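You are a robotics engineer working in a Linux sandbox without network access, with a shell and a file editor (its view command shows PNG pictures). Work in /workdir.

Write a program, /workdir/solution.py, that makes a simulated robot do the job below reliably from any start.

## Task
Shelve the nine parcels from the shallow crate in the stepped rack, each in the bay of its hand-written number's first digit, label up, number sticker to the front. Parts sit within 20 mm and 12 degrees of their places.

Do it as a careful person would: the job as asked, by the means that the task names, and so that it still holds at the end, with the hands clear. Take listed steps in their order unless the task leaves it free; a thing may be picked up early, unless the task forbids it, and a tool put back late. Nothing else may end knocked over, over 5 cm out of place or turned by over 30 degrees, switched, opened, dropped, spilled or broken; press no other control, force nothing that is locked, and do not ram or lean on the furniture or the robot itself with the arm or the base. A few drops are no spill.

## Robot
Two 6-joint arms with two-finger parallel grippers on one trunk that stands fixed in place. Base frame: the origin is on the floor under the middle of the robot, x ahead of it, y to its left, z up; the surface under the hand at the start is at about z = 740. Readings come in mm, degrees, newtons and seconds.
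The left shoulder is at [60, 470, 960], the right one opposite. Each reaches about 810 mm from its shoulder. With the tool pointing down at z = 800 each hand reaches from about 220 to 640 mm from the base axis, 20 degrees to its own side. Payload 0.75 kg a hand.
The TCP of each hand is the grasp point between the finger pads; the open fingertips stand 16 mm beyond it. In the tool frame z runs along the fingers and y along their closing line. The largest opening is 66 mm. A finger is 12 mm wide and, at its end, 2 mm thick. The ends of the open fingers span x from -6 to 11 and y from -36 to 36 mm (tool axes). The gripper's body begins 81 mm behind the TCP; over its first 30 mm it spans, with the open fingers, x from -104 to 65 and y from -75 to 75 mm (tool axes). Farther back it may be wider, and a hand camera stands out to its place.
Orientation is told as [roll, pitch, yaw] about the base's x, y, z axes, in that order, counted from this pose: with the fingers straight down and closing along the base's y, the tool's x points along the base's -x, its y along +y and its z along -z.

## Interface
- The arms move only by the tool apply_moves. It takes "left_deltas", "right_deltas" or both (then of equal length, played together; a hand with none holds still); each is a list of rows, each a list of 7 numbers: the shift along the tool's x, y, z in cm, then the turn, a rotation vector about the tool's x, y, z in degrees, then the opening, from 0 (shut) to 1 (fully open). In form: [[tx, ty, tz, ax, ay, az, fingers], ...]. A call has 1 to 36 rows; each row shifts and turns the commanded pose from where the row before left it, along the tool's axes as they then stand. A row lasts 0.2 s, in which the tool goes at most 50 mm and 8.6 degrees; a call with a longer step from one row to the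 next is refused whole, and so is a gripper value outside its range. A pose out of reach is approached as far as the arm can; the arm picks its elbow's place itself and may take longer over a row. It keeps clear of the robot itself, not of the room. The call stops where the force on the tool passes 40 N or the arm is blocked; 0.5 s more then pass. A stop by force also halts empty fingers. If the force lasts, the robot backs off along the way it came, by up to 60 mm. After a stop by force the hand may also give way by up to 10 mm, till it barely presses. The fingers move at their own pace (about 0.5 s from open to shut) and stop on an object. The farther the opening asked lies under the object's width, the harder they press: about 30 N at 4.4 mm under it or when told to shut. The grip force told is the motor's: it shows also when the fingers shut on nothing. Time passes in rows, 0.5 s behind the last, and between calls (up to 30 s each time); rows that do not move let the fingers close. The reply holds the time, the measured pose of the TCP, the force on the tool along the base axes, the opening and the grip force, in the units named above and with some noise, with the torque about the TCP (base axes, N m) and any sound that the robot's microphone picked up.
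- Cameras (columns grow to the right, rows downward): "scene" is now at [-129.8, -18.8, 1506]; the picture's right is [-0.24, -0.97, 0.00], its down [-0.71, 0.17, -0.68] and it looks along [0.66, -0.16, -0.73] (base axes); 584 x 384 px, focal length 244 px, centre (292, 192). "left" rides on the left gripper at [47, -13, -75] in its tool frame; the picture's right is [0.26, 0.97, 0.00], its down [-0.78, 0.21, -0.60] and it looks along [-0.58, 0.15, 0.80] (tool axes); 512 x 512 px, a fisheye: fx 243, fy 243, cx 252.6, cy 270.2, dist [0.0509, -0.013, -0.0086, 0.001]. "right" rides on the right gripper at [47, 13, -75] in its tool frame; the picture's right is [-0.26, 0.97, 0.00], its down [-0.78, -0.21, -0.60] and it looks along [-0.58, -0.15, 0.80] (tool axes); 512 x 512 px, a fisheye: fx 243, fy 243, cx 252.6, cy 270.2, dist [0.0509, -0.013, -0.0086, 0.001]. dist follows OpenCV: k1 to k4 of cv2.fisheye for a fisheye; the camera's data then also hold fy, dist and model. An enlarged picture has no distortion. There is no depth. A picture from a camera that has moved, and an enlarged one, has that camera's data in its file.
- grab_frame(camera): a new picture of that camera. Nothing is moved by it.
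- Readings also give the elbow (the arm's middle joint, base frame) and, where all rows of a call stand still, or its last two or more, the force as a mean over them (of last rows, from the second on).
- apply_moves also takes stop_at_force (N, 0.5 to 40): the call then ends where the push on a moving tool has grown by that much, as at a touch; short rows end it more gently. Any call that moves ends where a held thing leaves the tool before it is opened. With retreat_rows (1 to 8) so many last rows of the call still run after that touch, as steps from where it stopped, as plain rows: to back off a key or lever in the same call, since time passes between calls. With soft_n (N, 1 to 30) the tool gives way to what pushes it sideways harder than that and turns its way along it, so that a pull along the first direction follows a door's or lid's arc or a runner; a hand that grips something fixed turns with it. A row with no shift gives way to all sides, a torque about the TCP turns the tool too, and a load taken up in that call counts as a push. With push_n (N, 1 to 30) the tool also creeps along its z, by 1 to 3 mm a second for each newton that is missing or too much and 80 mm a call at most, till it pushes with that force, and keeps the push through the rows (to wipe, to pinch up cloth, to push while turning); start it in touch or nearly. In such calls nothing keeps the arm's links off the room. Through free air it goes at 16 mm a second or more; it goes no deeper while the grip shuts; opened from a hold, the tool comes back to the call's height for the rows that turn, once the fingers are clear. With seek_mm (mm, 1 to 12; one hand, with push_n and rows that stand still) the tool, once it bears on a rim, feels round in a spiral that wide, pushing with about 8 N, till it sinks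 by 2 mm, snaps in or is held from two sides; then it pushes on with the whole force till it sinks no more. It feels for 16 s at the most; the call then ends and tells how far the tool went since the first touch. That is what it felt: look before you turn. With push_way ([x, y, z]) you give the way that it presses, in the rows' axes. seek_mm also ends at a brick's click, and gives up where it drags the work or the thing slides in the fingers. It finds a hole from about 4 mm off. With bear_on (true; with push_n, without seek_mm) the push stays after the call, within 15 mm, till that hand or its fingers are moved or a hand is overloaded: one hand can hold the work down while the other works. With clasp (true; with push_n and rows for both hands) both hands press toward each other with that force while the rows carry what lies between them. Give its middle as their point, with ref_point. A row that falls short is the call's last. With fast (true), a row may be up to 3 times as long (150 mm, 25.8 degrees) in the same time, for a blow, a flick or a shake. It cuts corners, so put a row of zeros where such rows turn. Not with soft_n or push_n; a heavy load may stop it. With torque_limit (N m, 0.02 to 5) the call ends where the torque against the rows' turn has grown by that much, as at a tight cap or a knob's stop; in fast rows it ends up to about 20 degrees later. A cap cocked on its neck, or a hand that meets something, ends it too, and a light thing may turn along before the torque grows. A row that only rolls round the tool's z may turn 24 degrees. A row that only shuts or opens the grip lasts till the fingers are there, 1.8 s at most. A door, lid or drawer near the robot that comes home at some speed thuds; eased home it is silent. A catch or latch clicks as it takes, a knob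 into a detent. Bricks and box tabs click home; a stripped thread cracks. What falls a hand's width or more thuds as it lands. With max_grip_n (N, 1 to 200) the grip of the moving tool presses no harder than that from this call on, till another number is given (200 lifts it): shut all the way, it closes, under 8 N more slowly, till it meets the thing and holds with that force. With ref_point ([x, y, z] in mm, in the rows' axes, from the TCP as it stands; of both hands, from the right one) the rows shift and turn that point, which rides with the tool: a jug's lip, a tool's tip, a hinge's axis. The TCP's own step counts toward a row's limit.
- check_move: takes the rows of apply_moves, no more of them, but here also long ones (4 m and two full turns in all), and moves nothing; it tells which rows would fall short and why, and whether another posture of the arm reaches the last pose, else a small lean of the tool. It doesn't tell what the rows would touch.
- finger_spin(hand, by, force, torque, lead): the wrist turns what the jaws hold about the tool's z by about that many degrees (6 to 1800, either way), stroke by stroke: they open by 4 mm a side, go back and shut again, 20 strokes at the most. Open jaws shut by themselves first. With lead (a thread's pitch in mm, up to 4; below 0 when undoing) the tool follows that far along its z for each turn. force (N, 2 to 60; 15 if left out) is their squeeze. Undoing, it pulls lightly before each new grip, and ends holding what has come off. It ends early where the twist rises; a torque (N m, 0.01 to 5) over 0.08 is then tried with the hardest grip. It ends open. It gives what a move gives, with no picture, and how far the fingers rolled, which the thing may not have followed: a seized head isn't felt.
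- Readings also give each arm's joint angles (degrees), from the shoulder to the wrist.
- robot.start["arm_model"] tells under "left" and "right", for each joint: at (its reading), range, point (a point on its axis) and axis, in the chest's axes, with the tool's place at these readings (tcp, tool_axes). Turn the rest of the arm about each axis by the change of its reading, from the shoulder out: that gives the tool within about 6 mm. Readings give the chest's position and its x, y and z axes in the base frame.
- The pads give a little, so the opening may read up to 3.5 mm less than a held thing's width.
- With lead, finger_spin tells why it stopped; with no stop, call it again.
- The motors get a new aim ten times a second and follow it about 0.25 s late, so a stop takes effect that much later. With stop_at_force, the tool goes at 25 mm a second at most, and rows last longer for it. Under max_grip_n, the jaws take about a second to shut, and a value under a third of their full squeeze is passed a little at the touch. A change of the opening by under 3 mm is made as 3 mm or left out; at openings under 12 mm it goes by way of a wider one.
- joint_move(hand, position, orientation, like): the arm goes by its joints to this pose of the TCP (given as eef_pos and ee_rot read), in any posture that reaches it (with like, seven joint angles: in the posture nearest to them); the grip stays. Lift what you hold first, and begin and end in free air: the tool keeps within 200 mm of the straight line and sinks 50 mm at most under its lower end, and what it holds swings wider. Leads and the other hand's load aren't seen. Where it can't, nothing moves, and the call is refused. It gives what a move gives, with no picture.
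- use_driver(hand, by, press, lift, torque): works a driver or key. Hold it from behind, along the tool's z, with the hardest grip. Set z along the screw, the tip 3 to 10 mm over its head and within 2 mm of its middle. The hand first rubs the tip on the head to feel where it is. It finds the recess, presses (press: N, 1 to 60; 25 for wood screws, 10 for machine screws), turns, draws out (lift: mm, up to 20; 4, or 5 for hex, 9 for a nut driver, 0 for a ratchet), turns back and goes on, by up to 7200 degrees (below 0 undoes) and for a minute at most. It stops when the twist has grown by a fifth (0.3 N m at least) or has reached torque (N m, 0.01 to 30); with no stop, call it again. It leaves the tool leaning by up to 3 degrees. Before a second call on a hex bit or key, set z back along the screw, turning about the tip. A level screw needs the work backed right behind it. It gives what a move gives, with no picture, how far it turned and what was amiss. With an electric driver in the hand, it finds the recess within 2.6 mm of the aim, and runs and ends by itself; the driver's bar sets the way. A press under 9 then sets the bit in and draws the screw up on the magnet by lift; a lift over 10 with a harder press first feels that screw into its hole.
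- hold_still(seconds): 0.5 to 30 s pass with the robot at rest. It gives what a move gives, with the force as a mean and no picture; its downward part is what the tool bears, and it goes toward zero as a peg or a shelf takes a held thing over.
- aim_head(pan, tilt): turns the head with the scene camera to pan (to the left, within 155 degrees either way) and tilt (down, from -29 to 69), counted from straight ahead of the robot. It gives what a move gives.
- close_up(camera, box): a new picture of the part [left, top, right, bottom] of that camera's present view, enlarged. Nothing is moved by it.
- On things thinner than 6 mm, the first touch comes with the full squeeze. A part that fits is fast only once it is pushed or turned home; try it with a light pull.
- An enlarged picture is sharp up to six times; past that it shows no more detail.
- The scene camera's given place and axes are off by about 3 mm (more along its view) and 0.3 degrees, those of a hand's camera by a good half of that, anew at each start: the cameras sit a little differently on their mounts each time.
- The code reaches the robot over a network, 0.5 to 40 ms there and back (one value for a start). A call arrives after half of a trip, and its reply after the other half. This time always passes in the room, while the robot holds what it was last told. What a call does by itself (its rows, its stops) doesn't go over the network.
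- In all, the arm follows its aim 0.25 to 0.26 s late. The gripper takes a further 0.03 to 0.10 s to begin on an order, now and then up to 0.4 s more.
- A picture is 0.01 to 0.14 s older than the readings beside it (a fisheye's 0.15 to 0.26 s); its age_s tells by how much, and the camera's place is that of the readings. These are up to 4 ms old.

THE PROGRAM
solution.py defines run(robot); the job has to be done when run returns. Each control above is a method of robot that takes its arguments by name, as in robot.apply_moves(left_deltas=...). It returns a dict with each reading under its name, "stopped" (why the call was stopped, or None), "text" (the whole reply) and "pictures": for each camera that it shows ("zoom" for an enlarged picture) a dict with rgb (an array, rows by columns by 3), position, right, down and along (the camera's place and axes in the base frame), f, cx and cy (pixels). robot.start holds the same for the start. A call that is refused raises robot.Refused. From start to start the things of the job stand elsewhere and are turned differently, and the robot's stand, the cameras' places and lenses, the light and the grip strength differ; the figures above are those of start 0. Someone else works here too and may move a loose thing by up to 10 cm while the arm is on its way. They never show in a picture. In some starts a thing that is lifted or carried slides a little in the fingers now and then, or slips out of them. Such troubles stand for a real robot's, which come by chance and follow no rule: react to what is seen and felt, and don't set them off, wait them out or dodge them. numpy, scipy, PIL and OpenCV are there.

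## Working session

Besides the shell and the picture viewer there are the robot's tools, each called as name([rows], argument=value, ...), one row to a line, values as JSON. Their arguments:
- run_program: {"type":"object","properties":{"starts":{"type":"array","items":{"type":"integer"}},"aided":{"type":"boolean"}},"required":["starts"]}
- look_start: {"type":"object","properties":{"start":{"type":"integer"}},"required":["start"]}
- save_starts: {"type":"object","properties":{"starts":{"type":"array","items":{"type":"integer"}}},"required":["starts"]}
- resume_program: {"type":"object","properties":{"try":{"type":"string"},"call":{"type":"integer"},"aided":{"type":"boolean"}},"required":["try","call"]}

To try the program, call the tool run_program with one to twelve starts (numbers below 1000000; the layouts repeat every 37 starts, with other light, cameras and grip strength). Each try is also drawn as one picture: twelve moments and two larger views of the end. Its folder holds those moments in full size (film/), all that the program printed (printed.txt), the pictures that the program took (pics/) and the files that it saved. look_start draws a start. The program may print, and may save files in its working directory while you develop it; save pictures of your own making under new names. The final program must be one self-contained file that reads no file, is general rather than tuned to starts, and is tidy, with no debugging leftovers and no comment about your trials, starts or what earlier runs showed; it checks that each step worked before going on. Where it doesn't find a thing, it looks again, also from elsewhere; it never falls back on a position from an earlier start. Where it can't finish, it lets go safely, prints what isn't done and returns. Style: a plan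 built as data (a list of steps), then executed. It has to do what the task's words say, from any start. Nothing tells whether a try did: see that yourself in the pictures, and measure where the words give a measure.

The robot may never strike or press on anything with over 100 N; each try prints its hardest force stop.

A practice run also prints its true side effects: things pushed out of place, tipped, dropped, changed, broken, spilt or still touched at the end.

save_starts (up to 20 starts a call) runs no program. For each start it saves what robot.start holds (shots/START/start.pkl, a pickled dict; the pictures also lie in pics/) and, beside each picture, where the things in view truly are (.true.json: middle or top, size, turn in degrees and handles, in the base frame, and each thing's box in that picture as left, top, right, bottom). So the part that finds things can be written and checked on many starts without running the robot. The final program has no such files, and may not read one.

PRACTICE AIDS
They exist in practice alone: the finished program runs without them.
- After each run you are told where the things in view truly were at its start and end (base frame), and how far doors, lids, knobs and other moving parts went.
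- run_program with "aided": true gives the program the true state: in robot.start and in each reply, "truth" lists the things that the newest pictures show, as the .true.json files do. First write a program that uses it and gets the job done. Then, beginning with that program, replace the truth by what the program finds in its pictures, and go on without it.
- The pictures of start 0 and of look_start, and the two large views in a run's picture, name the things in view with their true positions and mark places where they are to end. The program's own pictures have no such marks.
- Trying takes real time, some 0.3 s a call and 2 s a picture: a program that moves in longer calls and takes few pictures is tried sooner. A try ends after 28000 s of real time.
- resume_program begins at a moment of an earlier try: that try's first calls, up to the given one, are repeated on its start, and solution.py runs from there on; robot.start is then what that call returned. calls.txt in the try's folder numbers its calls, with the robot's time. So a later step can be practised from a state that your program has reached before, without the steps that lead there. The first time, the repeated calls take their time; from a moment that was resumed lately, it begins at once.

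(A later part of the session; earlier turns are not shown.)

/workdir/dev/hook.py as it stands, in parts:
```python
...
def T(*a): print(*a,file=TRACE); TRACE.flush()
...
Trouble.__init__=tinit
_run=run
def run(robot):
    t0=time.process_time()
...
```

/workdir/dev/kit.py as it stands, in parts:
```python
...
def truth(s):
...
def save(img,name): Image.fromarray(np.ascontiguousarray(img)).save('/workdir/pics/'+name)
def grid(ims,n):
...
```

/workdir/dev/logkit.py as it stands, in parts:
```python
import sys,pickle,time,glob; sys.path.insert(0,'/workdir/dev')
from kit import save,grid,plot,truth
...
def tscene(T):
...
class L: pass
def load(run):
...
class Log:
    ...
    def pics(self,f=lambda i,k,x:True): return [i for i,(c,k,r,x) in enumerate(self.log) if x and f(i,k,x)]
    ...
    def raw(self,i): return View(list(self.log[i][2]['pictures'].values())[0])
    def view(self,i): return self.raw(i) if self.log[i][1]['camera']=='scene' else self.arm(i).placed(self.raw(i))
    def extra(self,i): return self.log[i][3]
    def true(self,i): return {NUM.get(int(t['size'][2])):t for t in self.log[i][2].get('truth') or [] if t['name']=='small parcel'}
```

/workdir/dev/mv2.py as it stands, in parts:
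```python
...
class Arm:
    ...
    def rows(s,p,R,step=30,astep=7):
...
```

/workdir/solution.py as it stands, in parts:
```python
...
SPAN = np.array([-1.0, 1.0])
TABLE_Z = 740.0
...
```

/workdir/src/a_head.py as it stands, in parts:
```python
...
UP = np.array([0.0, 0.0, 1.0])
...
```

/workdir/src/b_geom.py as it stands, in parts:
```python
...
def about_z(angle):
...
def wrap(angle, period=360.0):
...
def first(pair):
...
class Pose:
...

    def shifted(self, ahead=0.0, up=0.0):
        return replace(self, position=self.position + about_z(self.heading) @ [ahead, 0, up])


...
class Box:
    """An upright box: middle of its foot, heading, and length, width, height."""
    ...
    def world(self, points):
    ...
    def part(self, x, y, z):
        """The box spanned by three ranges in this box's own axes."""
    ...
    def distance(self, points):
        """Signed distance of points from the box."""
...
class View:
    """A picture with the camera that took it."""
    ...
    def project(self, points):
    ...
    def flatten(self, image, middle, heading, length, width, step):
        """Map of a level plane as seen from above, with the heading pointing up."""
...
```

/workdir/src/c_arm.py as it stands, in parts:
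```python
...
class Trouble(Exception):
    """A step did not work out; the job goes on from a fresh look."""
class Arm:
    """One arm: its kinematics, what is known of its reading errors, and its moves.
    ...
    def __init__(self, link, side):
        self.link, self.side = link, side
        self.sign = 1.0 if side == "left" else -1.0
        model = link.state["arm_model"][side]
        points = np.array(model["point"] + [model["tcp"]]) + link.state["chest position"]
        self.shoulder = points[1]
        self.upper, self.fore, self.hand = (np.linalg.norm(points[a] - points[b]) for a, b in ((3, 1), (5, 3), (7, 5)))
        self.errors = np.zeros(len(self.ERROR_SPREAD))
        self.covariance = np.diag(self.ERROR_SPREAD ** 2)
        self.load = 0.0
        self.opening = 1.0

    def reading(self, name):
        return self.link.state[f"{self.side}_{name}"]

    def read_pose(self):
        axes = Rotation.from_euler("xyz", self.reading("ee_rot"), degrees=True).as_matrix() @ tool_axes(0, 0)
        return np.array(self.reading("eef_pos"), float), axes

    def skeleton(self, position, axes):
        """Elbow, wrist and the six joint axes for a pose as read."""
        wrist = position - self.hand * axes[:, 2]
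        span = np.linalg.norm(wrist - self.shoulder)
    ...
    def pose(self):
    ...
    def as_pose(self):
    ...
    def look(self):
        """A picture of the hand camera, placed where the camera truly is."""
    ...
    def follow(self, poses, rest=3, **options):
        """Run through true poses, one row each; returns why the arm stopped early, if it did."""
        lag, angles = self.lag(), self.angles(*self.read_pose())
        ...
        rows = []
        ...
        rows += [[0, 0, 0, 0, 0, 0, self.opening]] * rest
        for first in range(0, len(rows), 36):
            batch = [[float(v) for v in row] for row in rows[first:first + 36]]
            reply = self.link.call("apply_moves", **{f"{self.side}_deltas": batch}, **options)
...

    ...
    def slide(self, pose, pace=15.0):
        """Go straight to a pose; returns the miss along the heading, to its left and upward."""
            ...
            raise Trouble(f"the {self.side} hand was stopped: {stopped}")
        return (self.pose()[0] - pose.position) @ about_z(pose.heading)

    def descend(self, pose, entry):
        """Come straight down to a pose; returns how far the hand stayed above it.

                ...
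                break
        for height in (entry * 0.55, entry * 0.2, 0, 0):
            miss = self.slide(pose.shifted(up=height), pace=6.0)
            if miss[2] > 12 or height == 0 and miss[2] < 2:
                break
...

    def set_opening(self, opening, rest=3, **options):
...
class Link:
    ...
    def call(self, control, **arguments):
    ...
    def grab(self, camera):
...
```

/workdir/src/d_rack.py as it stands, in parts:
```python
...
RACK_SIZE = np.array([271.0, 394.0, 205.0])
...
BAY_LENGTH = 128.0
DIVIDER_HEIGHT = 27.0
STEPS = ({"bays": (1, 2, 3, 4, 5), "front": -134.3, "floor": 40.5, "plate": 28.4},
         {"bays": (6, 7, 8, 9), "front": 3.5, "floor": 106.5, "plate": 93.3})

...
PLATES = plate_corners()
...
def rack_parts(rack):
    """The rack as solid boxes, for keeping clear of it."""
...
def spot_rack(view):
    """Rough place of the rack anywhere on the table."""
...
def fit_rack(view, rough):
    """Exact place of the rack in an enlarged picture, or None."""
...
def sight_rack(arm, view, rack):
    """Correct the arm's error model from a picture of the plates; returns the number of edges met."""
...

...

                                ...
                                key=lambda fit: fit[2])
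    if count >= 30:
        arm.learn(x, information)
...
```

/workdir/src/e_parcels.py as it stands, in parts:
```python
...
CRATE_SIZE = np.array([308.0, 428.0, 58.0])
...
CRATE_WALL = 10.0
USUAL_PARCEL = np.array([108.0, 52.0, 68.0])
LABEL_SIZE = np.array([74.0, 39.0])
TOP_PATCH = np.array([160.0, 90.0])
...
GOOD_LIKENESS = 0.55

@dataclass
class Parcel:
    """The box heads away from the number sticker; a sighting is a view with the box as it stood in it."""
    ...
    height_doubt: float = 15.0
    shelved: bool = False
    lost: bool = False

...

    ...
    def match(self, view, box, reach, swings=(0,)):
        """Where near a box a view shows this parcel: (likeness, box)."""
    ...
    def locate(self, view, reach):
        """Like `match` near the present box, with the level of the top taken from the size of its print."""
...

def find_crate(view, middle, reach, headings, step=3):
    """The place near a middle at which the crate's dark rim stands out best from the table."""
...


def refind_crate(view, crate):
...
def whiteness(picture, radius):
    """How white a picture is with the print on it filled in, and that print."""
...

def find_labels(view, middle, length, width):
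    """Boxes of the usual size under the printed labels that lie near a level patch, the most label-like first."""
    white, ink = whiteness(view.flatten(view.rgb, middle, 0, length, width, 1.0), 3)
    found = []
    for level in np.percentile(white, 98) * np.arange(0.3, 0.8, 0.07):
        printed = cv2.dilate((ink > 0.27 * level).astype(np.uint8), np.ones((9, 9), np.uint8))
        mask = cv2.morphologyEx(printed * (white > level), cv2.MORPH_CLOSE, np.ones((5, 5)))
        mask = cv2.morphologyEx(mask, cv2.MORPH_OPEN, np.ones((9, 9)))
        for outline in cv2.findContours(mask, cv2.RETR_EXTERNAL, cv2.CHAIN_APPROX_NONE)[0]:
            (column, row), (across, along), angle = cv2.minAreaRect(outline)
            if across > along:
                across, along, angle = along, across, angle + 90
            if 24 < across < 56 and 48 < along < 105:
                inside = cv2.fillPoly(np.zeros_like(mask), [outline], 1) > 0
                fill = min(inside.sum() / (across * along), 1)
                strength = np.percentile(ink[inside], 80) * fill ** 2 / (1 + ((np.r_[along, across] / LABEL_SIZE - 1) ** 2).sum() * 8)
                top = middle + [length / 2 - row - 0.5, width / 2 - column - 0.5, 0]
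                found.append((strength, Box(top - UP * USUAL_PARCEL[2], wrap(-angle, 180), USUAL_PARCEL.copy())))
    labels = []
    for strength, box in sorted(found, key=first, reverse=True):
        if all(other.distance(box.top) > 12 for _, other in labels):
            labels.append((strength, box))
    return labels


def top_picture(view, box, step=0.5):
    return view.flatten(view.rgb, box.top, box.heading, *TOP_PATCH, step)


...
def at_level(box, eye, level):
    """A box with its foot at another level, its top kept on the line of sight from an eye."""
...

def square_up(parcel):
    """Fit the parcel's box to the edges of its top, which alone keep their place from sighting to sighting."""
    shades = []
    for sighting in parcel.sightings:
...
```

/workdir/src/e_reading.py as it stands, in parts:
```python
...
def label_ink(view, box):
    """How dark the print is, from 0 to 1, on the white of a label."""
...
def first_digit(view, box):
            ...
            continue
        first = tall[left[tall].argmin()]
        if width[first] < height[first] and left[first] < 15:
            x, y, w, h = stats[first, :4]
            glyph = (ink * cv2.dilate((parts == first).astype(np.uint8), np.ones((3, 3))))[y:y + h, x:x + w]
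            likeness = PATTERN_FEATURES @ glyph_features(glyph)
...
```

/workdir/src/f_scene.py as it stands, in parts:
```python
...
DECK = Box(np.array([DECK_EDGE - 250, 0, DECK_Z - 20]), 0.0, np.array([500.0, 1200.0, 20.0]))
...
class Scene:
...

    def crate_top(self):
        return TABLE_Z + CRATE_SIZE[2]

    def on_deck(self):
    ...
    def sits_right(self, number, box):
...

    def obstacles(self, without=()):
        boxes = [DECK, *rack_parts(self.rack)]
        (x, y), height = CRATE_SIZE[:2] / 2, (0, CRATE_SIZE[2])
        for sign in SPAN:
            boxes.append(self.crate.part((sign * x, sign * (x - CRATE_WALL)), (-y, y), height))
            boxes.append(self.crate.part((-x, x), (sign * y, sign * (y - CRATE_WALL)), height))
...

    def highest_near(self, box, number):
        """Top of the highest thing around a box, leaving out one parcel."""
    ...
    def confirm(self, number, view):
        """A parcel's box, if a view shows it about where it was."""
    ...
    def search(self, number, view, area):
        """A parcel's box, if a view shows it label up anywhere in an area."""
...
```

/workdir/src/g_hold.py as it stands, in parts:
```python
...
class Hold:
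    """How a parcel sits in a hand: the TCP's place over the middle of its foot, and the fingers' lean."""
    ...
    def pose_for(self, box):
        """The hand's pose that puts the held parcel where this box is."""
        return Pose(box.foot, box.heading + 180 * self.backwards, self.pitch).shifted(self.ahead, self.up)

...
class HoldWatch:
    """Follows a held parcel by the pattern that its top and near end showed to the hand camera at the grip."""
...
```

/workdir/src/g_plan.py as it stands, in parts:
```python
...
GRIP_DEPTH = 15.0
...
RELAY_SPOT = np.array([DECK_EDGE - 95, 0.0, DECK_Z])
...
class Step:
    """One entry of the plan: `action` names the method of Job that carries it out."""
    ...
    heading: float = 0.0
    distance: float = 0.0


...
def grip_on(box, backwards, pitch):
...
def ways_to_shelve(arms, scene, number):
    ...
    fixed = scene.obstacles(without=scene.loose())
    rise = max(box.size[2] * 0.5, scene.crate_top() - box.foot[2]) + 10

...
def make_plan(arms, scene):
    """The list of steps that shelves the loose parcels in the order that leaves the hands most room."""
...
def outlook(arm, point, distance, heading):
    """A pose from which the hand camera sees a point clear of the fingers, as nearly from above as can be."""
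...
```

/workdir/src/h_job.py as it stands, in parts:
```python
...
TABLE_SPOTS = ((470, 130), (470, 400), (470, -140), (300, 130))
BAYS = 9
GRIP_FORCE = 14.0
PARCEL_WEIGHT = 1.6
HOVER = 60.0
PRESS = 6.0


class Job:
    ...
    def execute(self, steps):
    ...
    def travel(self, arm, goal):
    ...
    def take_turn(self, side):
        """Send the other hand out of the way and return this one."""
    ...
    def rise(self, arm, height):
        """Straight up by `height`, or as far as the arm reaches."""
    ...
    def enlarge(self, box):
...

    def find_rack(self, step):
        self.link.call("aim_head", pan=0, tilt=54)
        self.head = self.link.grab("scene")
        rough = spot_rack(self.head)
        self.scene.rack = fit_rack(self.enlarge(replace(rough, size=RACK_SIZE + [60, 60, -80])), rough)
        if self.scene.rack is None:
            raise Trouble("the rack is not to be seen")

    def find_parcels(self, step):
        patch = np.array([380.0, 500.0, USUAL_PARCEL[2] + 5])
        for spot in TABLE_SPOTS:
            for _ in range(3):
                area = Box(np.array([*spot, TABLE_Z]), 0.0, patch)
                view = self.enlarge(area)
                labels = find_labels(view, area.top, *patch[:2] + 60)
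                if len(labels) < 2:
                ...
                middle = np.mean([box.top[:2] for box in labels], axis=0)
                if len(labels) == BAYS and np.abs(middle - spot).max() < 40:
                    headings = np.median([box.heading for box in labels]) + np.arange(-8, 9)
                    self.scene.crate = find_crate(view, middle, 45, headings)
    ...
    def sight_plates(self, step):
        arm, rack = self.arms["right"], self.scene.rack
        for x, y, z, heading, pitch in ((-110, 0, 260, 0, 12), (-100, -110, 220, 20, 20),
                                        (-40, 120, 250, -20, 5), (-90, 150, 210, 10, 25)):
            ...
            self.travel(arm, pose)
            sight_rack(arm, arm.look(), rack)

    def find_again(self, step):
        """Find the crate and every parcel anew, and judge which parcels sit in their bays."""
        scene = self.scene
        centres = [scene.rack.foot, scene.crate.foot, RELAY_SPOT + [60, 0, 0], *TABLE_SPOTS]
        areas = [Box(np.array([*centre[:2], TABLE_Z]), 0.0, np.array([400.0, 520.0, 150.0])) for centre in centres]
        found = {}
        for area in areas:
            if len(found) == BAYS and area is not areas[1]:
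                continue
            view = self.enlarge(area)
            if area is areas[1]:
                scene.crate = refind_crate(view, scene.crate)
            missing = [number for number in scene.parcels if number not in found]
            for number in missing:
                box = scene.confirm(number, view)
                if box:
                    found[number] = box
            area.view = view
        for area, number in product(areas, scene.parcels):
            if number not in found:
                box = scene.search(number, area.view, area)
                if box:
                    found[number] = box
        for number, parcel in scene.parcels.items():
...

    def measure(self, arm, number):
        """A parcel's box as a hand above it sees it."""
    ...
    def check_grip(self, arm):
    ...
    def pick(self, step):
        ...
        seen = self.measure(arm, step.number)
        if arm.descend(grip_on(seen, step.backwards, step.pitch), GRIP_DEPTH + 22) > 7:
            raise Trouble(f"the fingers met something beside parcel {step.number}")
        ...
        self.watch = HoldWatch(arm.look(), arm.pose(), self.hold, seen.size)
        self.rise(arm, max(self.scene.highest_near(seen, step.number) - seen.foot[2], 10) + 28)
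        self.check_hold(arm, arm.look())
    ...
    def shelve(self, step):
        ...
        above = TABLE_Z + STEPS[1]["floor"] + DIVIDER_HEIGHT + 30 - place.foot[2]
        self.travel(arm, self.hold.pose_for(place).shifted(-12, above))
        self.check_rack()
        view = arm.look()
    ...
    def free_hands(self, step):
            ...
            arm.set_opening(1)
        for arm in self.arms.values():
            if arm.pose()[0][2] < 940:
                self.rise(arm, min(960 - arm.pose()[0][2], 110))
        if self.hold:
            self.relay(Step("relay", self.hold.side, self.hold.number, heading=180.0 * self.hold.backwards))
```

View /workdir/pics/a.png

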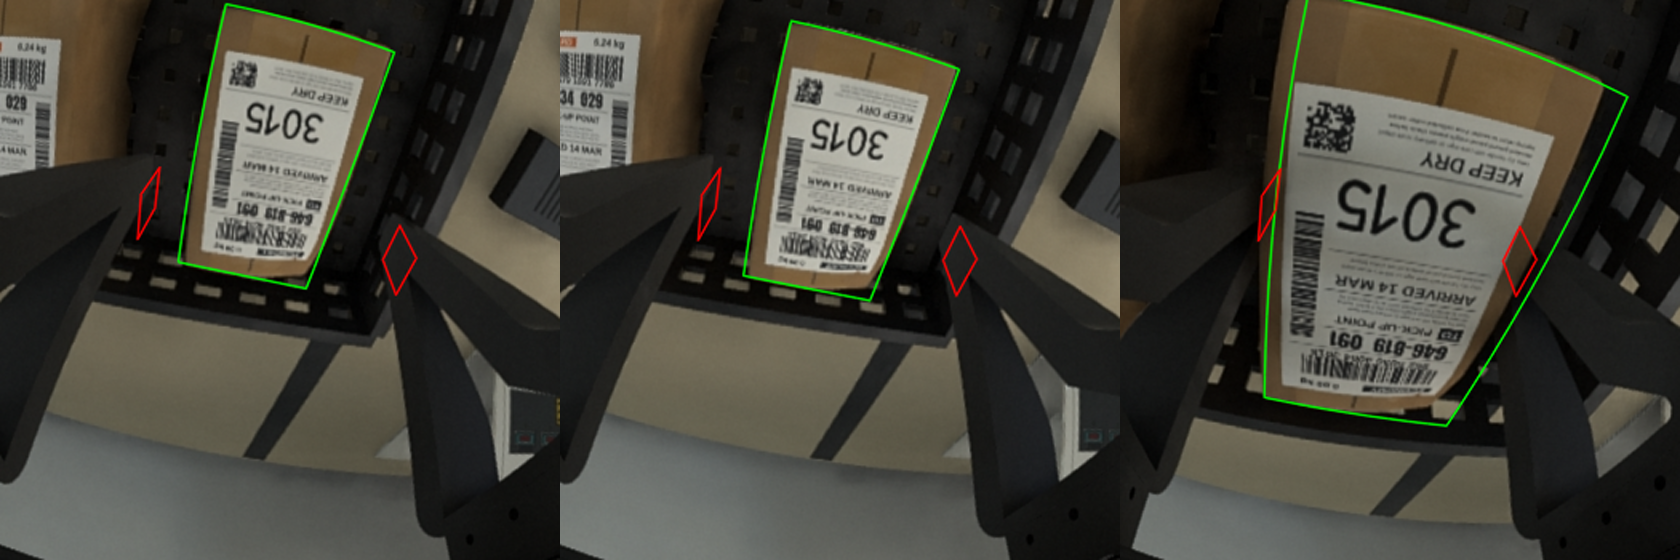

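```bash
cd /workdir && sed -n 228,262p runs/018_start0/trace.txt | cut -c1-200; grep -h "HELD" runs/018_*/trace.txt runs/017_*/trace.txt | python -c "
import sys,re,numpy as np
v=np.array([[float(x) for x in re.findall(r'-?\d+\.\d*',l)[:3]] for l in sys.stdin]); print(len(v),v.mean(0),v.std(0))"
```

```text
105 close_up {'camera': 'scene', 'box': [195, 118, 371, 227]}
      REFIND_CRATE (array([0., 0., 0.]), 0.0)
      AGAIN {4: [385.0, 184.0, 745.0], 9: [400.0, 24.0, 745.0], 6: [392.0, 104.0, 745.0], 8: [417.0, -136.0, 745.0], 2: [408.0, -55.0, 745.0], 3: [535.0, 174.0, 745.0], 1: [-0.0, 4.0], 7: [537.0, 84.0
      MAKE_PLAN [('l', 'pick', 3, False, 0), ('r', 'pick', 3, False, 0), ('r', 'pick', 2, False, 0), ('l', 'pick', 7, True, 26), ('r', 'pick', 7, False, 0), ('l', 'pick', 6, False, 0), ('r', 'pick', 6
-- pick left 3 False 0 0.0 0.0
106 185.6 left 22  [530.2 172.  854.9] 3.4 -0.6 F [-5.9, 3.8, 0.6] gap 65.9 0.1 
        miss [-4.4 -1.3 -5.3] [ 0.6  0.7 -0.3] [-0.   0.5 -0.3 -2.2 -0.8 -0. ]
107 grab_frame {'camera': 'left'}
      LOCATE 0.99 shift [-0.3 -0.1  0. ] -0.5
108 187.9 left 6  [534.2 174.1 842.2] 3.7 0.2 F [3.2, -2.7, 2.4] gap 65.9 0.1 
        miss [ 0.   0.6 -0.8] [ 0.  -0.2  0.4] [ 1.8  0.5  1.2  0.9 -1.3  0. ]
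109 189.6 left 6  [533.7 175.3 837.1] 3.1 -0.1 F [1.7, -1.8, 2.6] gap 65.9 0.0 
        miss [-0.5  1.8 -0.9] [ 0.2  0.1 -0.1] [ 1.9  0.7  1.1 -1.3 -1.1 -0. ]
110 191.3 left 6  [535.8 173.8 835.6] 3.0 0.1 F [-12.0, 6.8, 0.7] gap 65.9 0.0 
        miss [1.5 0.2 1.6] [-0.  -0.1 -0.2] [ 2.   0.7 -1.   0.3 -0.6 -0. ]
111 193.3 left 7  [536.2 173.5 815.3] 3.2 0.4 F [2.2, -1.2, 3.5] gap 65.9 0.0 
        miss [ 1.9 -0.1  2.9] [-0.2 -0.4 -0. ] [-0.5  1.   1.5 -1.8 -1.3 -0. ]
112 195.0 left 6  [535.7 173.9 803.3] 3.4 0.4 F [3.2, -1.4, 4.0] gap 65.9 0.0 
        miss [1.5 0.3 3.9] [-0.2 -0.4  0.2] [-1.6  1.1  1.8 -1.7 -1.3 -0. ]
113 196.7 left 6  [537.1 172.4 796.8] 3.2 0.8 F [0.7, -0.3, 1.9] gap 65.9 0.1 
        miss [ 2.8 -1.3  4.8] [-0.6 -0.8  0. ] [-0.4  0.6  0.7 -0.9 -0.6 -0. ]
114 198.4 left 6  [534.6 173.  791. ] 3.3 -0.4 F [-7.9, 5.4, 1.2] gap 65.9 0.0 
        miss [ 0.4 -0.5 -1. ] [0.1 0.4 0.1] [-1.1  0.5 -0.8  0.9  0.3  0. ]
115 200.8 left 6 {'max_grip_n': 14.0} [534.5 173.3 791.1] 3.4 -0.4 F [-12.1, 8.3, 1.0] gap 53.8 13.4 
116 grab_frame {'camera': 'left'}
      TRUTH 3 [536. 178. 774. -85.   0.] -> [536. 174. 774. -85.   0.]
      HELD true-think [ 1.8  0.5 -0.7] tilt 0.0
117 204.3 left 15  [533.7 171.2 904.9] 3.0 -0.2 F [-0.4, 0.0, -4.6] gap 53.8 13.0 
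        miss [-0.9 -2.1  2.5] [-0.1 -0.3 -0.4] [ 0.7 -0.9 -1.1 -0.9  1.5  0. ]
118 grab_frame {'camera': 'left'}
      TRUTH 3 [536. 174. 774. -85.   0.] -> [535. 172. 887. -85.   0.]
      HELD true-think [ 1.5  0.7 -1.5] tilt 0.0
      SLID 0.85 [0. 0. 0.] grip 13.3
-- relay left 3 False 0.0 0.0 0.0
119 208.8 left 18  [ 91.7  -1.  921.2] 0.2 0.6 F [0.7, -11.4, -1.6] gap 53.8 13.5 
225 [ 1.54311111  0.756      -0.08444444] [4.20161441 2.3971598  3.57887354]
```

```bash
cd /workdir && cat > dev/t17.py <<'E'
from logkit import *
ims=[]
for s in range(12):
    st=pickle.load(open(f'/workdir/shots/{s}/start.pkl','rb'))
    link=L(); link.state=st
    for side in ('left',):
        arm=Arm(link,side); v=View(st['pictures'][side]); p,a=arm.read_pose(); g=arm.reading('finger_gap')/2
        if s<2: print((v.position-p)@a, a.T@v.axes, v.focal,v.centre)
        for y in (-g,g):
            c=v.project(p+np.array([2,y,16])@a.T).round().astype(int); K=5; R=20
            img=cv2.resize(v.rgb[c[1]-R:c[1]+R,c[0]-R:c[0]+R],None,fx=K,fy=K,interpolation=cv2.INTER_CUBIC)
            img=np.uint8(255*(img/255.)**.6)
            P=(v.project(p+np.array([[-6,y,16],[6,y,16],[11,y,16]])@a.T)-c+R)*K
            for q in P: cv2.circle(img,tuple(int(x) for x in q),2,(255,0,0),-1)
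            ims.append(img)
save(grid(ims,8),'a.png')
E
python dev/t17.py
```

```text
[ 47.28 -13.41 -75.37] [[ 0.26 -0.78 -0.58]
 [ 0.97  0.21  0.15]
 [ 0.   -0.6   0.8 ]] [243. 243.] [252.6 270.2]
[ 47.44 -13.31 -75.4 ] [[ 0.26 -0.78 -0.58]
 [ 0.97  0.21  0.15]
 [ 0.   -0.6   0.8 ]] [243. 243.] [252.6 270.2]
```

View /workdir/pics/a.png

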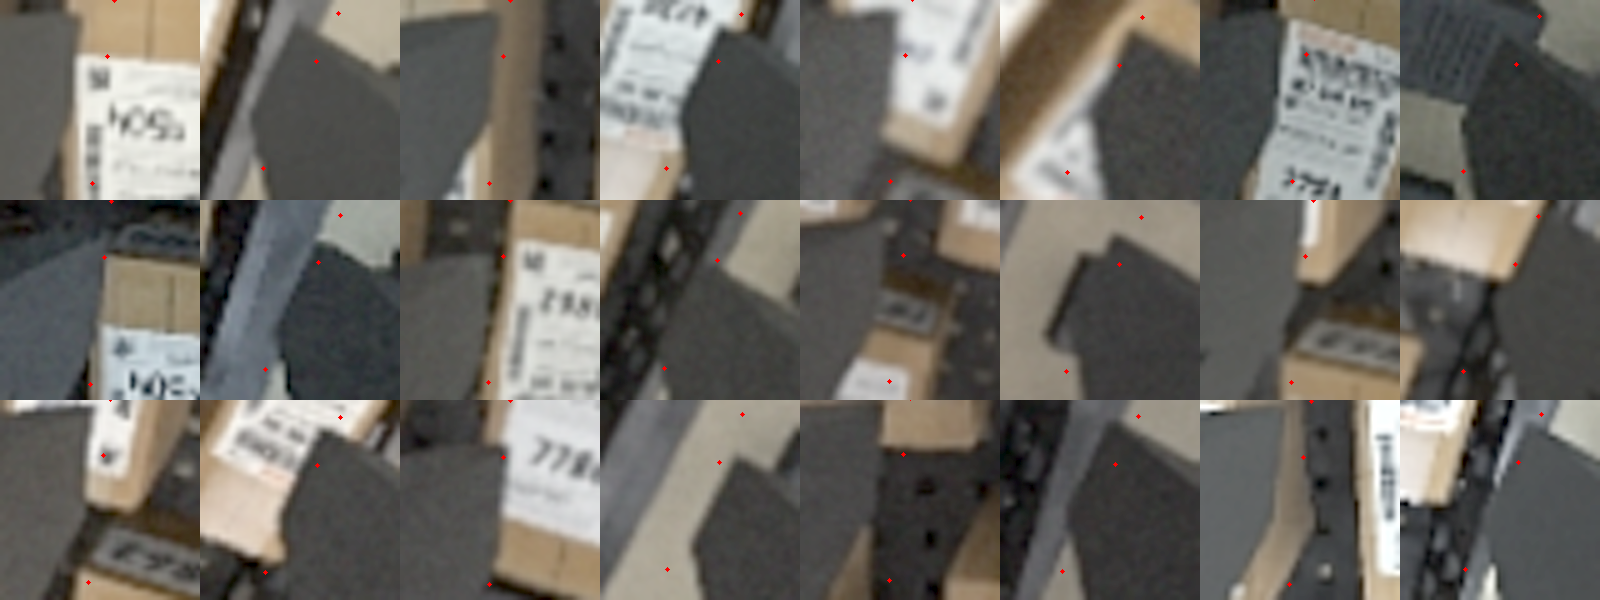

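```bash
cd /workdir && cat > dev/t18.py <<'E'
from logkit import *
import sys
for run in sys.argv[1:] or ('017_start3','018_start0','018_start23','018_start29'):
    A=Log(run); print(run); out={'left':[],'right':[]}
    hover=None
    for i in A.pics(lambda i,k,x:x['step']['action']=='pick' and k['camera']!='scene'):
        x=A.extra(i); n=x['step']['number']
        if x['hold'] is None: hover=i; continue
        if hover is None: continue
        t0,t1=A.true(hover).get(n),A.true(i).get(n)
        if t0 and t1:
            arm=A.arm(i); P=arm.as_pose(); b=Box(**x['boxes'][n])
            shift=(np.array(t1['centre'])-t0['centre'])@about_z(P.heading)
            # parcel as seen in grip picture, relative to the TCP
            par=Parcel(b,[(A.view(hover),b)])
            l,g=par.locate(A.view(i),8)
            out[arm.side].append(f"{n}{'b' if x['hold']['backwards'] else ''}{'D' if b.foot[2]>800 else ''}: pushed {shift[1]:.0f} dyaw {wrap(t1['yaw']-t0['yaw']):.0f} seen-push {((g.foot-b.foot)@about_z(P.heading))[1]:.1f} off {((g.foot-P.position)@about_z(P.heading))[1]:.1f} ({l:.2f}) w {b.size[1]-t0['size'][0]:.1f}")
        hover=None
    for s in out: print(' ',s); [print('     ',o) for o in out[s]]
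E
python dev/t18.py
```

```text
017_start3
  left
      1: pushed -2 dyaw 0 seen-push -2.1 off -2.2 (0.92) w -2.3
      3: pushed -2 dyaw 0 seen-push -2.2 off -2.3 (0.96) w -0.8
      2: pushed -2 dyaw 1 seen-push -2.0 off -0.5 (0.94) w -2.2
      6: pushed -1 dyaw 0 seen-push -2.0 off -2.2 (0.89) w -3.1
      4: pushed -3 dyaw 2 seen-push -3.2 off -1.5 (0.93) w -1.4
      5b: pushed -2 dyaw 1 seen-push -1.8 off -0.6 (0.87) w -1.2
  right
      1D: pushed -1 dyaw 0 seen-push -0.9 off 0.1 (0.95) w -2.3
      3D: pushed -1 dyaw 0 seen-push -0.5 off 1.4 (0.96) w -0.8
      2D: pushed -1 dyaw 1 seen-push -1.3 off 1.7 (0.87) w -2.2
      6D: pushed -3 dyaw 0 seen-push -2.3 off 1.8 (0.83) w -3.1
      4D: pushed -1 dyaw 1 seen-push -1.2 off 1.0 (0.93) w -1.4
      5D: pushed -2 dyaw 0 seen-push -1.8 off 0.6 (0.94) w -1.2
018_start0
  left
      3: pushed -4 dyaw 0 seen-push -3.3 off -3.0 (0.96) w -0.8
      7b: pushed -3 dyaw 0 seen-push -2.9 off -3.5 (0.92) w -1.1
      6: pushed -4 dyaw 0 seen-push -4.2 off -2.9 (0.90) w -2.2
      4: pushed -3 dyaw 1 seen-push -3.3 off -1.8 (0.91) w -1.5
  right
      1: pushed -0 dyaw 0 seen-push 0.4 off 0.9 (0.84) w -2.1
      5b: pushed 0 dyaw 0 seen-push 0.2 off 2.0 (0.86) w -1.4
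      3D: pushed -1 dyaw 0 seen-push -1.5 off 5.1 (0.93) w -0.8
      2: pushed -0 dyaw 0 seen-push -0.2 off -2.8 (0.91) w -3.5
      7D: pushed 0 dyaw 0 seen-push 0.9 off -4.9 (0.96) w -1.1
      6D: pushed 1 dyaw 0 seen-push 0.5 off 4.8 (0.90) w -2.2
      4D: pushed -1 dyaw 1 seen-push -1.6 off 2.7 (0.94) w -1.5
      5b: pushed 2 dyaw 1 seen-push 1.5 off 1.9 (0.89) w -1.4
      5D: pushed 1 dyaw 0 seen-push 0.3 off 2.7 (0.97) w -1.4
      8: pushed 2 dyaw 0 seen-push 1.9 off 1.8 (0.89) w -3.8
      9: pushed -2 dyaw 0 seen-push -1.9 off 0.8 (0.97) w 0.0
018_start23
  left
      1: pushed 0 dyaw -1 seen-push -0.8 off 1.0 (0.90) w -1.9
      3: pushed 1 dyaw 0 seen-push -0.3 off 0.5 (0.95) w -0.9
      2: pushed 0 dyaw 0 seen-push 1.1 off -0.1 (0.91) w -1.9
      7b: pushed 1 dyaw 0 seen-push 0.5 off 2.9 (0.95) w -6.6
      6: pushed 0 dyaw 0 seen-push -0.6 off -0.7 (0.86) w -2.6
      4: pushed 0 dyaw 0 seen-push -0.4 off -0.3 (0.88) w -1.2
      8: pushed -1 dyaw -1 seen-push -1.6 off 0.6 (0.86) w -3.4
      5b: pushed 1 dyaw -1 seen-push -0.5 off 2.4 (0.30) w -1.0
      9: pushed 0 dyaw 0 seen-push -0.1 off -0.0 (0.94) w -0.4
  right
      1D: pushed -2 dyaw 0 seen-push -2.0 off 1.7 (0.95) w -1.9
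      3D: pushed -4 dyaw 0 seen-push -4.6 off 2.5 (0.95) w -0.9
      2D: pushed -3 dyaw 0 seen-push -2.9 off 2.8 (0.89) w -1.9
      7D: pushed -4 dyaw -1 seen-push -2.2 off -4.0 (0.84) w -6.6
      6D: pushed -4 dyaw 0 seen-push 5.5 off 11.5 (0.28) w -2.6
      4D: pushed -4 dyaw 2 seen-push -5.2 off 5.8 (0.90) w -1.2
      8D: pushed 0 dyaw -1 seen-push 0.2 off 6.1 (0.86) w -3.4
      5D: pushed -3 dyaw -1 seen-push -3.1 off -1.2 (0.92) w -1.0
      9D: pushed 1 dyaw 0 seen-push -0.0 off 2.4 (0.95) w -0.4
018_start29
  left
      1: pushed -1 dyaw 0 seen-push -1.0 off -1.8 (0.92) w -1.8
      3: pushed -2 dyaw 0 seen-push -2.2 off -3.5 (0.93) w -1.2
      2: pushed 0 dyaw 0 seen-push -0.1 off 0.5 (0.90) w -1.9
      6: pushed -1 dyaw 0 seen-push -0.8 off -3.1 (0.81) w -3.3
      4: pushed -2 dyaw 1 seen-push -2.8 off -3.6 (0.85) w -2.1
      8: pushed -4 dyaw 0 seen-push -2.5 off 0.6 (0.87) w -4.2
      9: pushed -2 dyaw 0 seen-push -1.8 off -1.2 (0.95) w -1.1
      5: pushed -1 dyaw 0 seen-push -0.8 off 0.2 (0.91) w -0.8
      7b: pushed 0 dyaw -1 seen-push 0.2 off -0.3 (0.95) w -7.0
  right
      1D: pushed -2 dyaw -1 seen-push -1.2 off -0.3 (0.93) w -1.8
      3D: pushed 0 dyaw 0 seen-push -0.5 off -0.7 (0.95) w -1.2
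      2D: pushed -1 dyaw 0 seen-push -1.1 off 1.3 (0.91) w -1.9
      6D: pushed -2 dyaw 0 seen-push -1.9 off 0.2 (0.92) w -3.3
      4D: pushed 0 dyaw 0 seen-push -0.2 off 0.4 (0.93) w -2.1
      8D: pushed 1 dyaw 0 seen-push 0.9 off -0.6 (0.90) w -4.2
      9D: pushed 0 dyaw 0 seen-push -0.2 off 1.2 (0.94) w -1.1
      5D: pushed 1 dyaw 0 seen-push 0.6 off 0.7 (0.89) w -0.8
      7D: pushed -3 dyaw -1 seen-push -2.8 off -0.1 (0.95) w -7.0
```

```bash
cd /workdir && python - <<'E'
def sub(p,a,b,n=1):
    s=open(p).read(); assert s.count(a)>=1,(p,a); open(p,'w').write(s.replace(a,b,n))
def between(p,a,b,new):
    s=open(p).read(); i=s.index(a); j=s.index(b,i) if b else len(s); open(p,'w').write(s[:i]+new+s[j:])

# labels
between('src/e_parcels.py','def find_labels','def top_picture','''def find_labels(view, middle, length, width):
    """Boxes of the usual size under the printed labels that lie near a level patch, the most label-like first."""
    white, ink = whiteness(view.flatten(view.rgb, middle, 0, length, width, 1.0), 3)
    found = []
    for level in np.percentile(white, 98) * np.arange(0.3, 0.8, 0.07):
        printed = cv2.dilate((ink > 0.27 * level).astype(np.uint8), np.ones((9, 9), np.uint8))
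        mask = cv2.morphologyEx(printed * (white > level), cv2.MORPH_CLOSE, np.ones((5, 5)))
        mask = cv2.morphologyEx(mask, cv2.MORPH_OPEN, np.ones((9, 9)))
        for outline in cv2.findContours(mask, cv2.RETR_EXTERNAL, cv2.CHAIN_APPROX_NONE)[0]:
            (column, row), (across, along), angle = cv2.minAreaRect(outline)
            if across > along:
                across, along, angle = along, across, angle + 90
            if 24 < across < 56 and 48 < along < 105:
                inside = cv2.fillPoly(np.zeros_like(mask), [outline], 1) > 0
                misfit = np.linalg.norm([along, across] / LABEL_SIZE - 1)
                strength = ink[inside].sum() * min(inside.sum() / (across * along), 1) / (1 + 8 * misfit ** 2)
                top = middle + [length / 2 - row - 0.5, width / 2 - column - 0.5, 0]
                found.append((strength, Box(top - UP * USUAL_PARCEL[2], wrap(-angle, 180), USUAL_PARCEL.copy())))
    labels = []
    for _, box in sorted(found, key=first, reverse=True):
        if all(other.distance(box.top) > 12 for other in labels):
            labels.append(box)
    return labels


''')
sub('src/e_parcels.py','LABEL_SIZE = np.array([74.0, 39.0])','LABEL_SIZE = np.array([78.0, 39.0])')
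E
cat > dev/t13.py <<'E'
from logkit import *
import sys
for d in sorted(glob.glob('/workdir/runs/01[6-9]*/log.pkl')+glob.glob('/workdir/runs/0[2-9]*/log.pkl')):
    run=d.split('/')[-2]
    if len(sys.argv)>1 and not run.startswith(sys.argv[1]): continue
    A=Log(run); idx=[i for i,(c,k,r,x) in enumerate(A.log) if c=='close_up' and k['camera']=='scene']
    sc=tscene(truth(A.seed))
    for i in idx[2:4]:
        x=A.log[i][3]
        if x and x.get('step') and x['step']['action']!='find_parcels': continue
        v=A.raw(i); mid=np.array([*sc.crate.foot[:2],813.]); Ls=find_labels(v,mid,440,560)
        tops=np.array([at_level(p.box,v.position,813-p.box.size[2]).top for n,p in sorted(sc.parcels.items())])
        E=np.array([min((b.top-t for b in Ls),key=np.linalg.norm) for t in tops])[:,:2]
        print(run,i,len(Ls),E.mean(0).round(),(E-E.mean(0))[:,0].round(),(E-E.mean(0))[:,1].round())
E
python dev/t13.py
```

```text
016_start29 7 9 [-0. -2.] [-5. 10. -2. -6.  3. -5.  0. -2.  5.] [ 1. -1.  1.  1. -0.  0.  0. -1. -1.]
016_start3 7 9 [-2.  1.] [-4.  6.  3. -4. -4. -2.  2. -4.  7.] [-1.  1. -0.  1. -1.  0. -0. -1.  0.]
017_start29 7 9 [-0. -2.] [-5. 10. -2. -6.  3. -5.  0. -2.  5.] [ 1. -1.  1.  1. -0.  0.  0. -1. -1.]
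017_start3 7 9 [0. 1.] [-4.  8.  2. -5. -5. -4.  1.  2.  5.] [-1.  1.  1.  1. -1.  0. -0. -1.  0.]
018_start0 7 9 [ 2. -3.] [-4.  5.  1. -6.  3. -5.  1.  1.  4.] [-1.  1.  0.  1. -0. -0. -0. -1.  1.]
018_start23 7 9 [8. 1.] [-4.  4.  1. -7.  4. -6.  1.  3.  4.] [-0.  0.  1. -0. -1. -0. -0. -1.  1.]
018_start29 7 9 [-0. -2.] [-5. 11. -2. -6.  3. -4.  0. -2.  4.] [ 1. -1.  1.  1. -0. -0.  0. -1. -1.]
018_start4 7 9 [0. 3.] [-5.  6. -0. -6.  3. -4. -0.  3.  4.] [ 1.  1. -1. -0.  1. -0. -0. -0. -1.]
018_start4 8 9 [1. 3.] [-6.  6.  0. -7.  9. -5. -1.  1.  3.] [ 1.  1. -1.  0.  1. -0. -1. -0. -1.]
```

```bash
cd /workdir && cat > dev/ed.py <<'E'
def sub(p,a,b,n=1):
    p='/workdir/'+p; s=open(p).read(); assert s.count(a)>=1,(p,a); open(p,'w').write(s.replace(a,b,n))
def between(p,a,b,new):
    p='/workdir/'+p; s=open(p).read(); i=s.index(a); j=s.index(b,i) if b else len(s); open(p,'w').write(s[:i]+new+s[j:])
E
python - <<'E'
import sys; sys.path.insert(0,'/workdir/dev')
from ed import *
# arm
sub('src/c_arm.py','''        self.errors = np.zeros(len(self.ERROR_SPREAD))
        self.covariance = np.diag(self.ERROR_SPREAD ** 2)
        self.load = 0.0
        self.opening = 1.0
''','''        self.load = 0.0
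        self.opening = 1.0
        self.off_centre = []
        self.forget_errors()

    def forget_errors(self):
        self.errors = np.zeros(len(self.ERROR_SPREAD))
        self.covariance = np.diag(self.ERROR_SPREAD ** 2)

    def squint(self):
        """How far left of the fingers' middle the camera sees what they hold."""
        return sum(self.off_centre) / (len(self.off_centre) + 0.6)
''')
sub('src/c_arm.py','''        for height in (entry * 0.55, entry * 0.2, 0, 0):
            miss = self.slide(pose.shifted(up=height), pace=6.0)
            if miss[2] > 12 or''','''        for height in (entry * 0.45, entry * 0.15, 0, 0):
            miss = self.slide(pose.shifted(up=height), pace=6.0)
            if miss[2] > 8 or''')
sub('src/c_arm.py','''        for first in range(0, len(rows), 36):
            batch = [[float(v) for v in row] for row in rows[first:first + 36]]''','''        for start in range(0, len(rows), 36):
            batch = [[float(v) for v in row] for row in rows[start:start + 36]]''')
sub('src/b_geom.py','''    def shifted(self, ahead=0.0, up=0.0):
        return replace(self, position=self.position + about_z(self.heading) @ [ahead, 0, up])''','''    def shifted(self, ahead=0.0, left=0.0, up=0.0):
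        return replace(self, position=self.position + about_z(self.heading) @ [ahead, left, up])

    def offset(self, point):
        """How far a point lies ahead, to the left and above."""
        return (point - self.position) @ about_z(self.heading)''')
sub('src/c_arm.py','return (self.pose()[0] - pose.position) @ about_z(pose.heading)','return pose.offset(self.pose()[0])')
sub('src/g_hold.py','.shifted(self.ahead, self.up)','.shifted(self.ahead, 0, self.up)')
sub('src/e_parcels.py','''    shelved: bool = False''','''    missed_grips: int = 0
    shelved: bool = False''')
sub('src/e_reading.py','''        first = tall[left[tall].argmin()]
        if width[first] < height[first] and left[first] < 15:
            x, y, w, h = stats[first, :4]
            glyph = (ink * cv2.dilate((parts == first)''','''        part = tall[left[tall].argmin()]
        if width[part] < height[part] and left[part] < 15:
            x, y, w, h = stats[part, :4]
            glyph = (ink * cv2.dilate((parts == part)''')
# scene
between('src/f_scene.py','    def obstacles(','    def highest_near','''    def obstacles(self, without=()):
        boxes = [DECK, *(rack_parts(self.rack) if self.rack else []), *(crate_walls(self.crate) if self.crate else [])]
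        return boxes + [parcel.box for number, parcel in self.parcels.items() if not (number in without or parcel.lost)]

''')
sub('src/e_parcels.py','def find_crate(','''def crate_walls(crate):
    (x, y), height = CRATE_SIZE[:2] / 2, (0, CRATE_SIZE[2])
    return [wall for sign in SPAN for wall in (crate.part((sign * x, sign * (x - CRATE_WALL)), (-y, y), height),
                                               crate.part((-x, x), (sign * y, sign * (y - CRATE_WALL)), height))]


def find_crate(''')
sub('src/f_scene.py','''    def crate_top(self):
        return TABLE_Z + CRATE_SIZE[2]
''','''    def lost(self):
        return [number for number, parcel in self.parcels.items() if parcel.lost]
''')
sub('src/g_plan.py','scene.crate_top()','scene.crate.top[2]')
open('/workdir/src/f_scene.py','a').write('''
    def find_lost(self, sights):
        """Find the lost parcels in views of areas, first where they were and then anywhere."""
        def take(number, box):
            if box:
                parcel = self.parcels[number]
                parcel.box, parcel.lost, parcel.shelved = box, False, self.sits_right(number, box)

        for view, _ in sights:
            for number in self.lost():
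                take(number, self.confirm(number, view))
        for view, area in sights:
            for number in self.lost():
                take(number, self.search(number, view, area))
''')
sub('src/f_scene.py','''@dataclass
class Scene:''','''def area_around(point):
    return Box(np.array([*point[:2], TABLE_Z]), 0.0, np.array([400.0, 520.0, 150.0]))


@dataclass
class Scene:''')
# job
sub('src/g_plan.py','''    distance: float = 0.0
''','''    distance: float = 0.0
''')
between('src/h_job.py','    def find_rack(','    def find_parcels','''    def find_rack(self, step):
        self.link.call("aim_head", pan=step.heading, tilt=step.pitch)
        self.head = self.link.grab("scene")
        rack = self.measure_rack(spot_rack(self.head))
        if rack is None:
            raise Trouble("the rack is not to be seen")
        self.scene.rack = rack

    def measure_rack(self, rough):
        return fit_rack(self.enlarge(replace(rough, size=RACK_SIZE + [60, 60, -80])), rough)

''')
sub('src/h_job.py','''                if len(labels) == BAYS and np.abs(middle - spot).max() < 40:
''','''                if len(labels) == BAYS and np.abs(middle - spot).max() < 40:
''')
sub('src/h_job.py','labels = find_labels(view, area.top, *patch[:2] + 60)','labels = find_labels(view, area.top, *patch[:2] + 60)[:BAYS]')
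sub('src/h_job.py','''            square_up(parcel)
''','''            square_up(parcel)
            square_up(parcel)
''')
sub('src/h_job.py','''        arm, rack = self.arms["right"], self.scene.rack
        for x''','''        for arm in self.arms.values():
            arm.forget_errors()
        arm, rack, sightings = self.arms["right"], self.scene.rack, 0
        for x''')
sub('src/h_job.py','''            sight_rack(arm, arm.look(), rack)
''','''            sightings += sight_rack(arm, arm.look(), rack) >= ENOUGH_EDGES
        if sightings < 2:
            raise Trouble("the right hand did not see the rack's plates")
''')
sub('src/d_rack.py','if count >= 30:','if count >= ENOUGH_EDGES:')
sub('src/d_rack.py','DIVIDER_HEIGHT = 27.0\n','DIVIDER_HEIGHT = 27.0\nENOUGH_EDGES = 30\n')
between('src/h_job.py','    def find_again(','    def measure(','''    def find_again(self, step):
        """Find the crate and every parcel anew, and judge which parcels sit in their bays."""
        scene = self.scene
        scene.crate = refind_crate(self.enlarge(area_around(scene.crate.foot)), scene.crate)
        for parcel in scene.parcels.values():
            parcel.lost, parcel.shelved = True, False
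        for spots in ((scene.rack.foot, scene.crate.foot, RELAY_SPOT + [60, 0, 0]), TABLE_SPOTS):
            if scene.lost():
                scene.find_lost([(self.enlarge(area), area) for area in map(area_around, spots)])
        for side, spot in (("right", scene.rack.foot), ("right", scene.crate.foot), ("left", scene.crate.foot)):
            if scene.lost():
                arm, area = self.take_turn(side), area_around(spot)
                self.travel(arm, outlook(arm, area.foot + UP * 110, 280, 0))
                scene.find_lost([(arm.look(), area)])

    def check_rack(self, step):
        """Raise trouble if the head sees the rack elsewhere than it was."""
        rack, seen = self.scene.rack, self.measure_rack(self.scene.rack)
        if seen and np.abs(seen.world(PLATES) - rack.world(PLATES)).max() > 6:
            self.scene.rack = seen
            raise Trouble("the rack has moved")

''')
sub('src/h_job.py','self.check_rack()','self.check_rack(step)')
sub('src/h_job.py','.shifted(-12, above)','.shifted(-12, 0, above)')
between('src/h_job.py','''        if arm.descend(grip_on(seen''','        self.rise(arm, max(self.scene.highest_near(seen','''        aside = SIDESTEPS[parcel.missed_grips % len(SIDESTEPS)] - arm.squint()
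        if arm.descend(grip_on(seen, step.backwards, step.pitch).shifted(left=aside), GRIP_DEPTH + 22) > 7:
            parcel.missed_grips += 1
            raise Trouble(f"the fingers met something beside parcel {step.number}")
        arm.set_opening(0, rest=6, max_grip_n=GRIP_FORCE)
        here = arm.as_pose()
        ahead, _, up = -here.offset(seen.foot)
        self.hold, arm.load = Hold(step.side, step.number, step.backwards, ahead, up, here.pitch), PARCEL_WEIGHT
        self.check_grip(arm)
        view, parcel.missed_grips = arm.look(), 0
        likeness, gripped = parcel.match(view, seen, 8, (-2, 0, 2))
        if likeness > GOOD_LIKENESS:
            arm.off_centre.append(np.clip(here.offset(gripped.foot)[1], -4, 4))
        self.watch = HoldWatch(view, arm.pose(), self.hold, seen.size)
''')
sub('src/h_job.py','PRESS = 6.0\n','PRESS = 6.0\nSIDESTEPS = (0.0, 2.5, -2.5)\n')
open('/workdir/src/h_job.py','a').write('''
    def let_go(self, step):
        """Lower a parcel that is still held till it stands on something, and leave it there."""
        if self.hold:
            arm = self.arms[self.hold.side]
            here = arm.as_pose()
            for depth in np.arange(10, here.position[2] - TABLE_Z - 20, 10):
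                if arm.slide(here.shifted(up=-depth), pace=5.0)[2] > 8:
                    break
            self.hold, arm.load = None, 0.0
            arm.set_opening(1)
            self.rise(arm, HOVER + 10)
''')
open('/workdir/src/i_run.py','w').write('''

HEAD_AIMS = ((0, 54), (-18, 48), (18, 60), (0, 44))
ROUNDS = 30


def look_around(pan, tilt):
    return [Step("free_hands"), Step("park", "left"), Step("park", "right"), Step("find_rack", heading=pan, pitch=tilt)]


SURVEY = [Step("find_parcels"), Step("sight_plates"),
          Step("sight_parcels", "right", heading=10, distance=280),
          Step("sight_parcels", "right", heading=35, distance=340),
          Step("sight_parcels", "left", heading=-30, distance=380),
          Step("sight_parcels", "left", heading=10, distance=250),
          Step("sight_parcels", "left", heading=-15, distance=330),
          Step("photograph", "left"), Step("check_rack"), Step("read_labels")]
REVIEW = [Step("find_again")]
LEAVE = [Step("let_go"), Step("free_hands"), Step("park", "left"), Step("park", "right")]


def attempt(job, steps):
    """Whether a list of steps was carried out to its end."""
    try:
        job.execute(steps)
        return True
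    except (Trouble, ValueError, cv2.error) as trouble:
        print(trouble)
        return False


def after_looking(job, steps):
    """Whether a list of steps was carried out after a look around, the head aimed anew for each attempt."""
    return any(attempt(job, look_around(*aim) + steps) for aim in HEAD_AIMS)


def run(robot):
    job = Job(robot)
    if after_looking(job, SURVEY):
        for _ in range(ROUNDS):
            plan = make_plan(job.arms, job.scene)
            if not plan:
                break
            attempt(job, plan)
            if not after_looking(job, REVIEW):
                break
    left_over = [number for number in range(1, BAYS + 1)
                 if number not in job.scene.parcels or not job.scene.parcels[number].shelved]
    if left_over:
        attempt(job, LEAVE)
    print(f"Not shelved: the parcels for bays {left_over}." if left_over else "All nine parcels are shelved.")
''')
sub('dev/hook.py','_run=run\n','''_upside=upside_down
def upside_down(parcel):
    ink = np.median([label_ink(*sighting) for sighting in parcel.sightings], axis=0).astype(np.float32)
    strips = cv2.blur(ink, (10, 100)).max(0); T('      BARS',round(float(strips[:50].max()),2),round(float(strips[-50:].max()),2),len(parcel.sightings),parcel.box.size)
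    return _upside(parcel)
_pick=Job.pick
def pick(self,step):
    try: _pick(self,step)
    finally: T('      SQUINT',step.side,np.array(self.arms[step.side].off_centre))
Job.pick=pick
_exec2=Job.execute
def exec2(self,steps):
    try: _exec2(self,steps)
    except Trouble: raise
    except Exception:
        import traceback; T('   TROUBLE EXC',traceback.format_exc()); raise
Job.execute=exec2
_run=run
''')
E
grep -n "shifted(" src/*.py | grep -v "up=" ; dev/build.sh dev/hook.py; python -c "import solution"; python -m pyflakes solution.py 2>/dev/null | head; rm -f trace.txt
```

```text
src/g_hold.py:17:        return Pose(box.foot, box.heading + 180 * self.backwards, self.pitch).shifted(self.ahead, 0, self.up)
src/h_job.py:190:        if arm.descend(grip_on(seen, step.backwards, step.pitch).shifted(left=aside), GRIP_DEPTH + 22) > 7:
src/h_job.py:234:        self.travel(arm, self.hold.pose_for(place).shifted(-12, 0, above))
1652 solution.py
```

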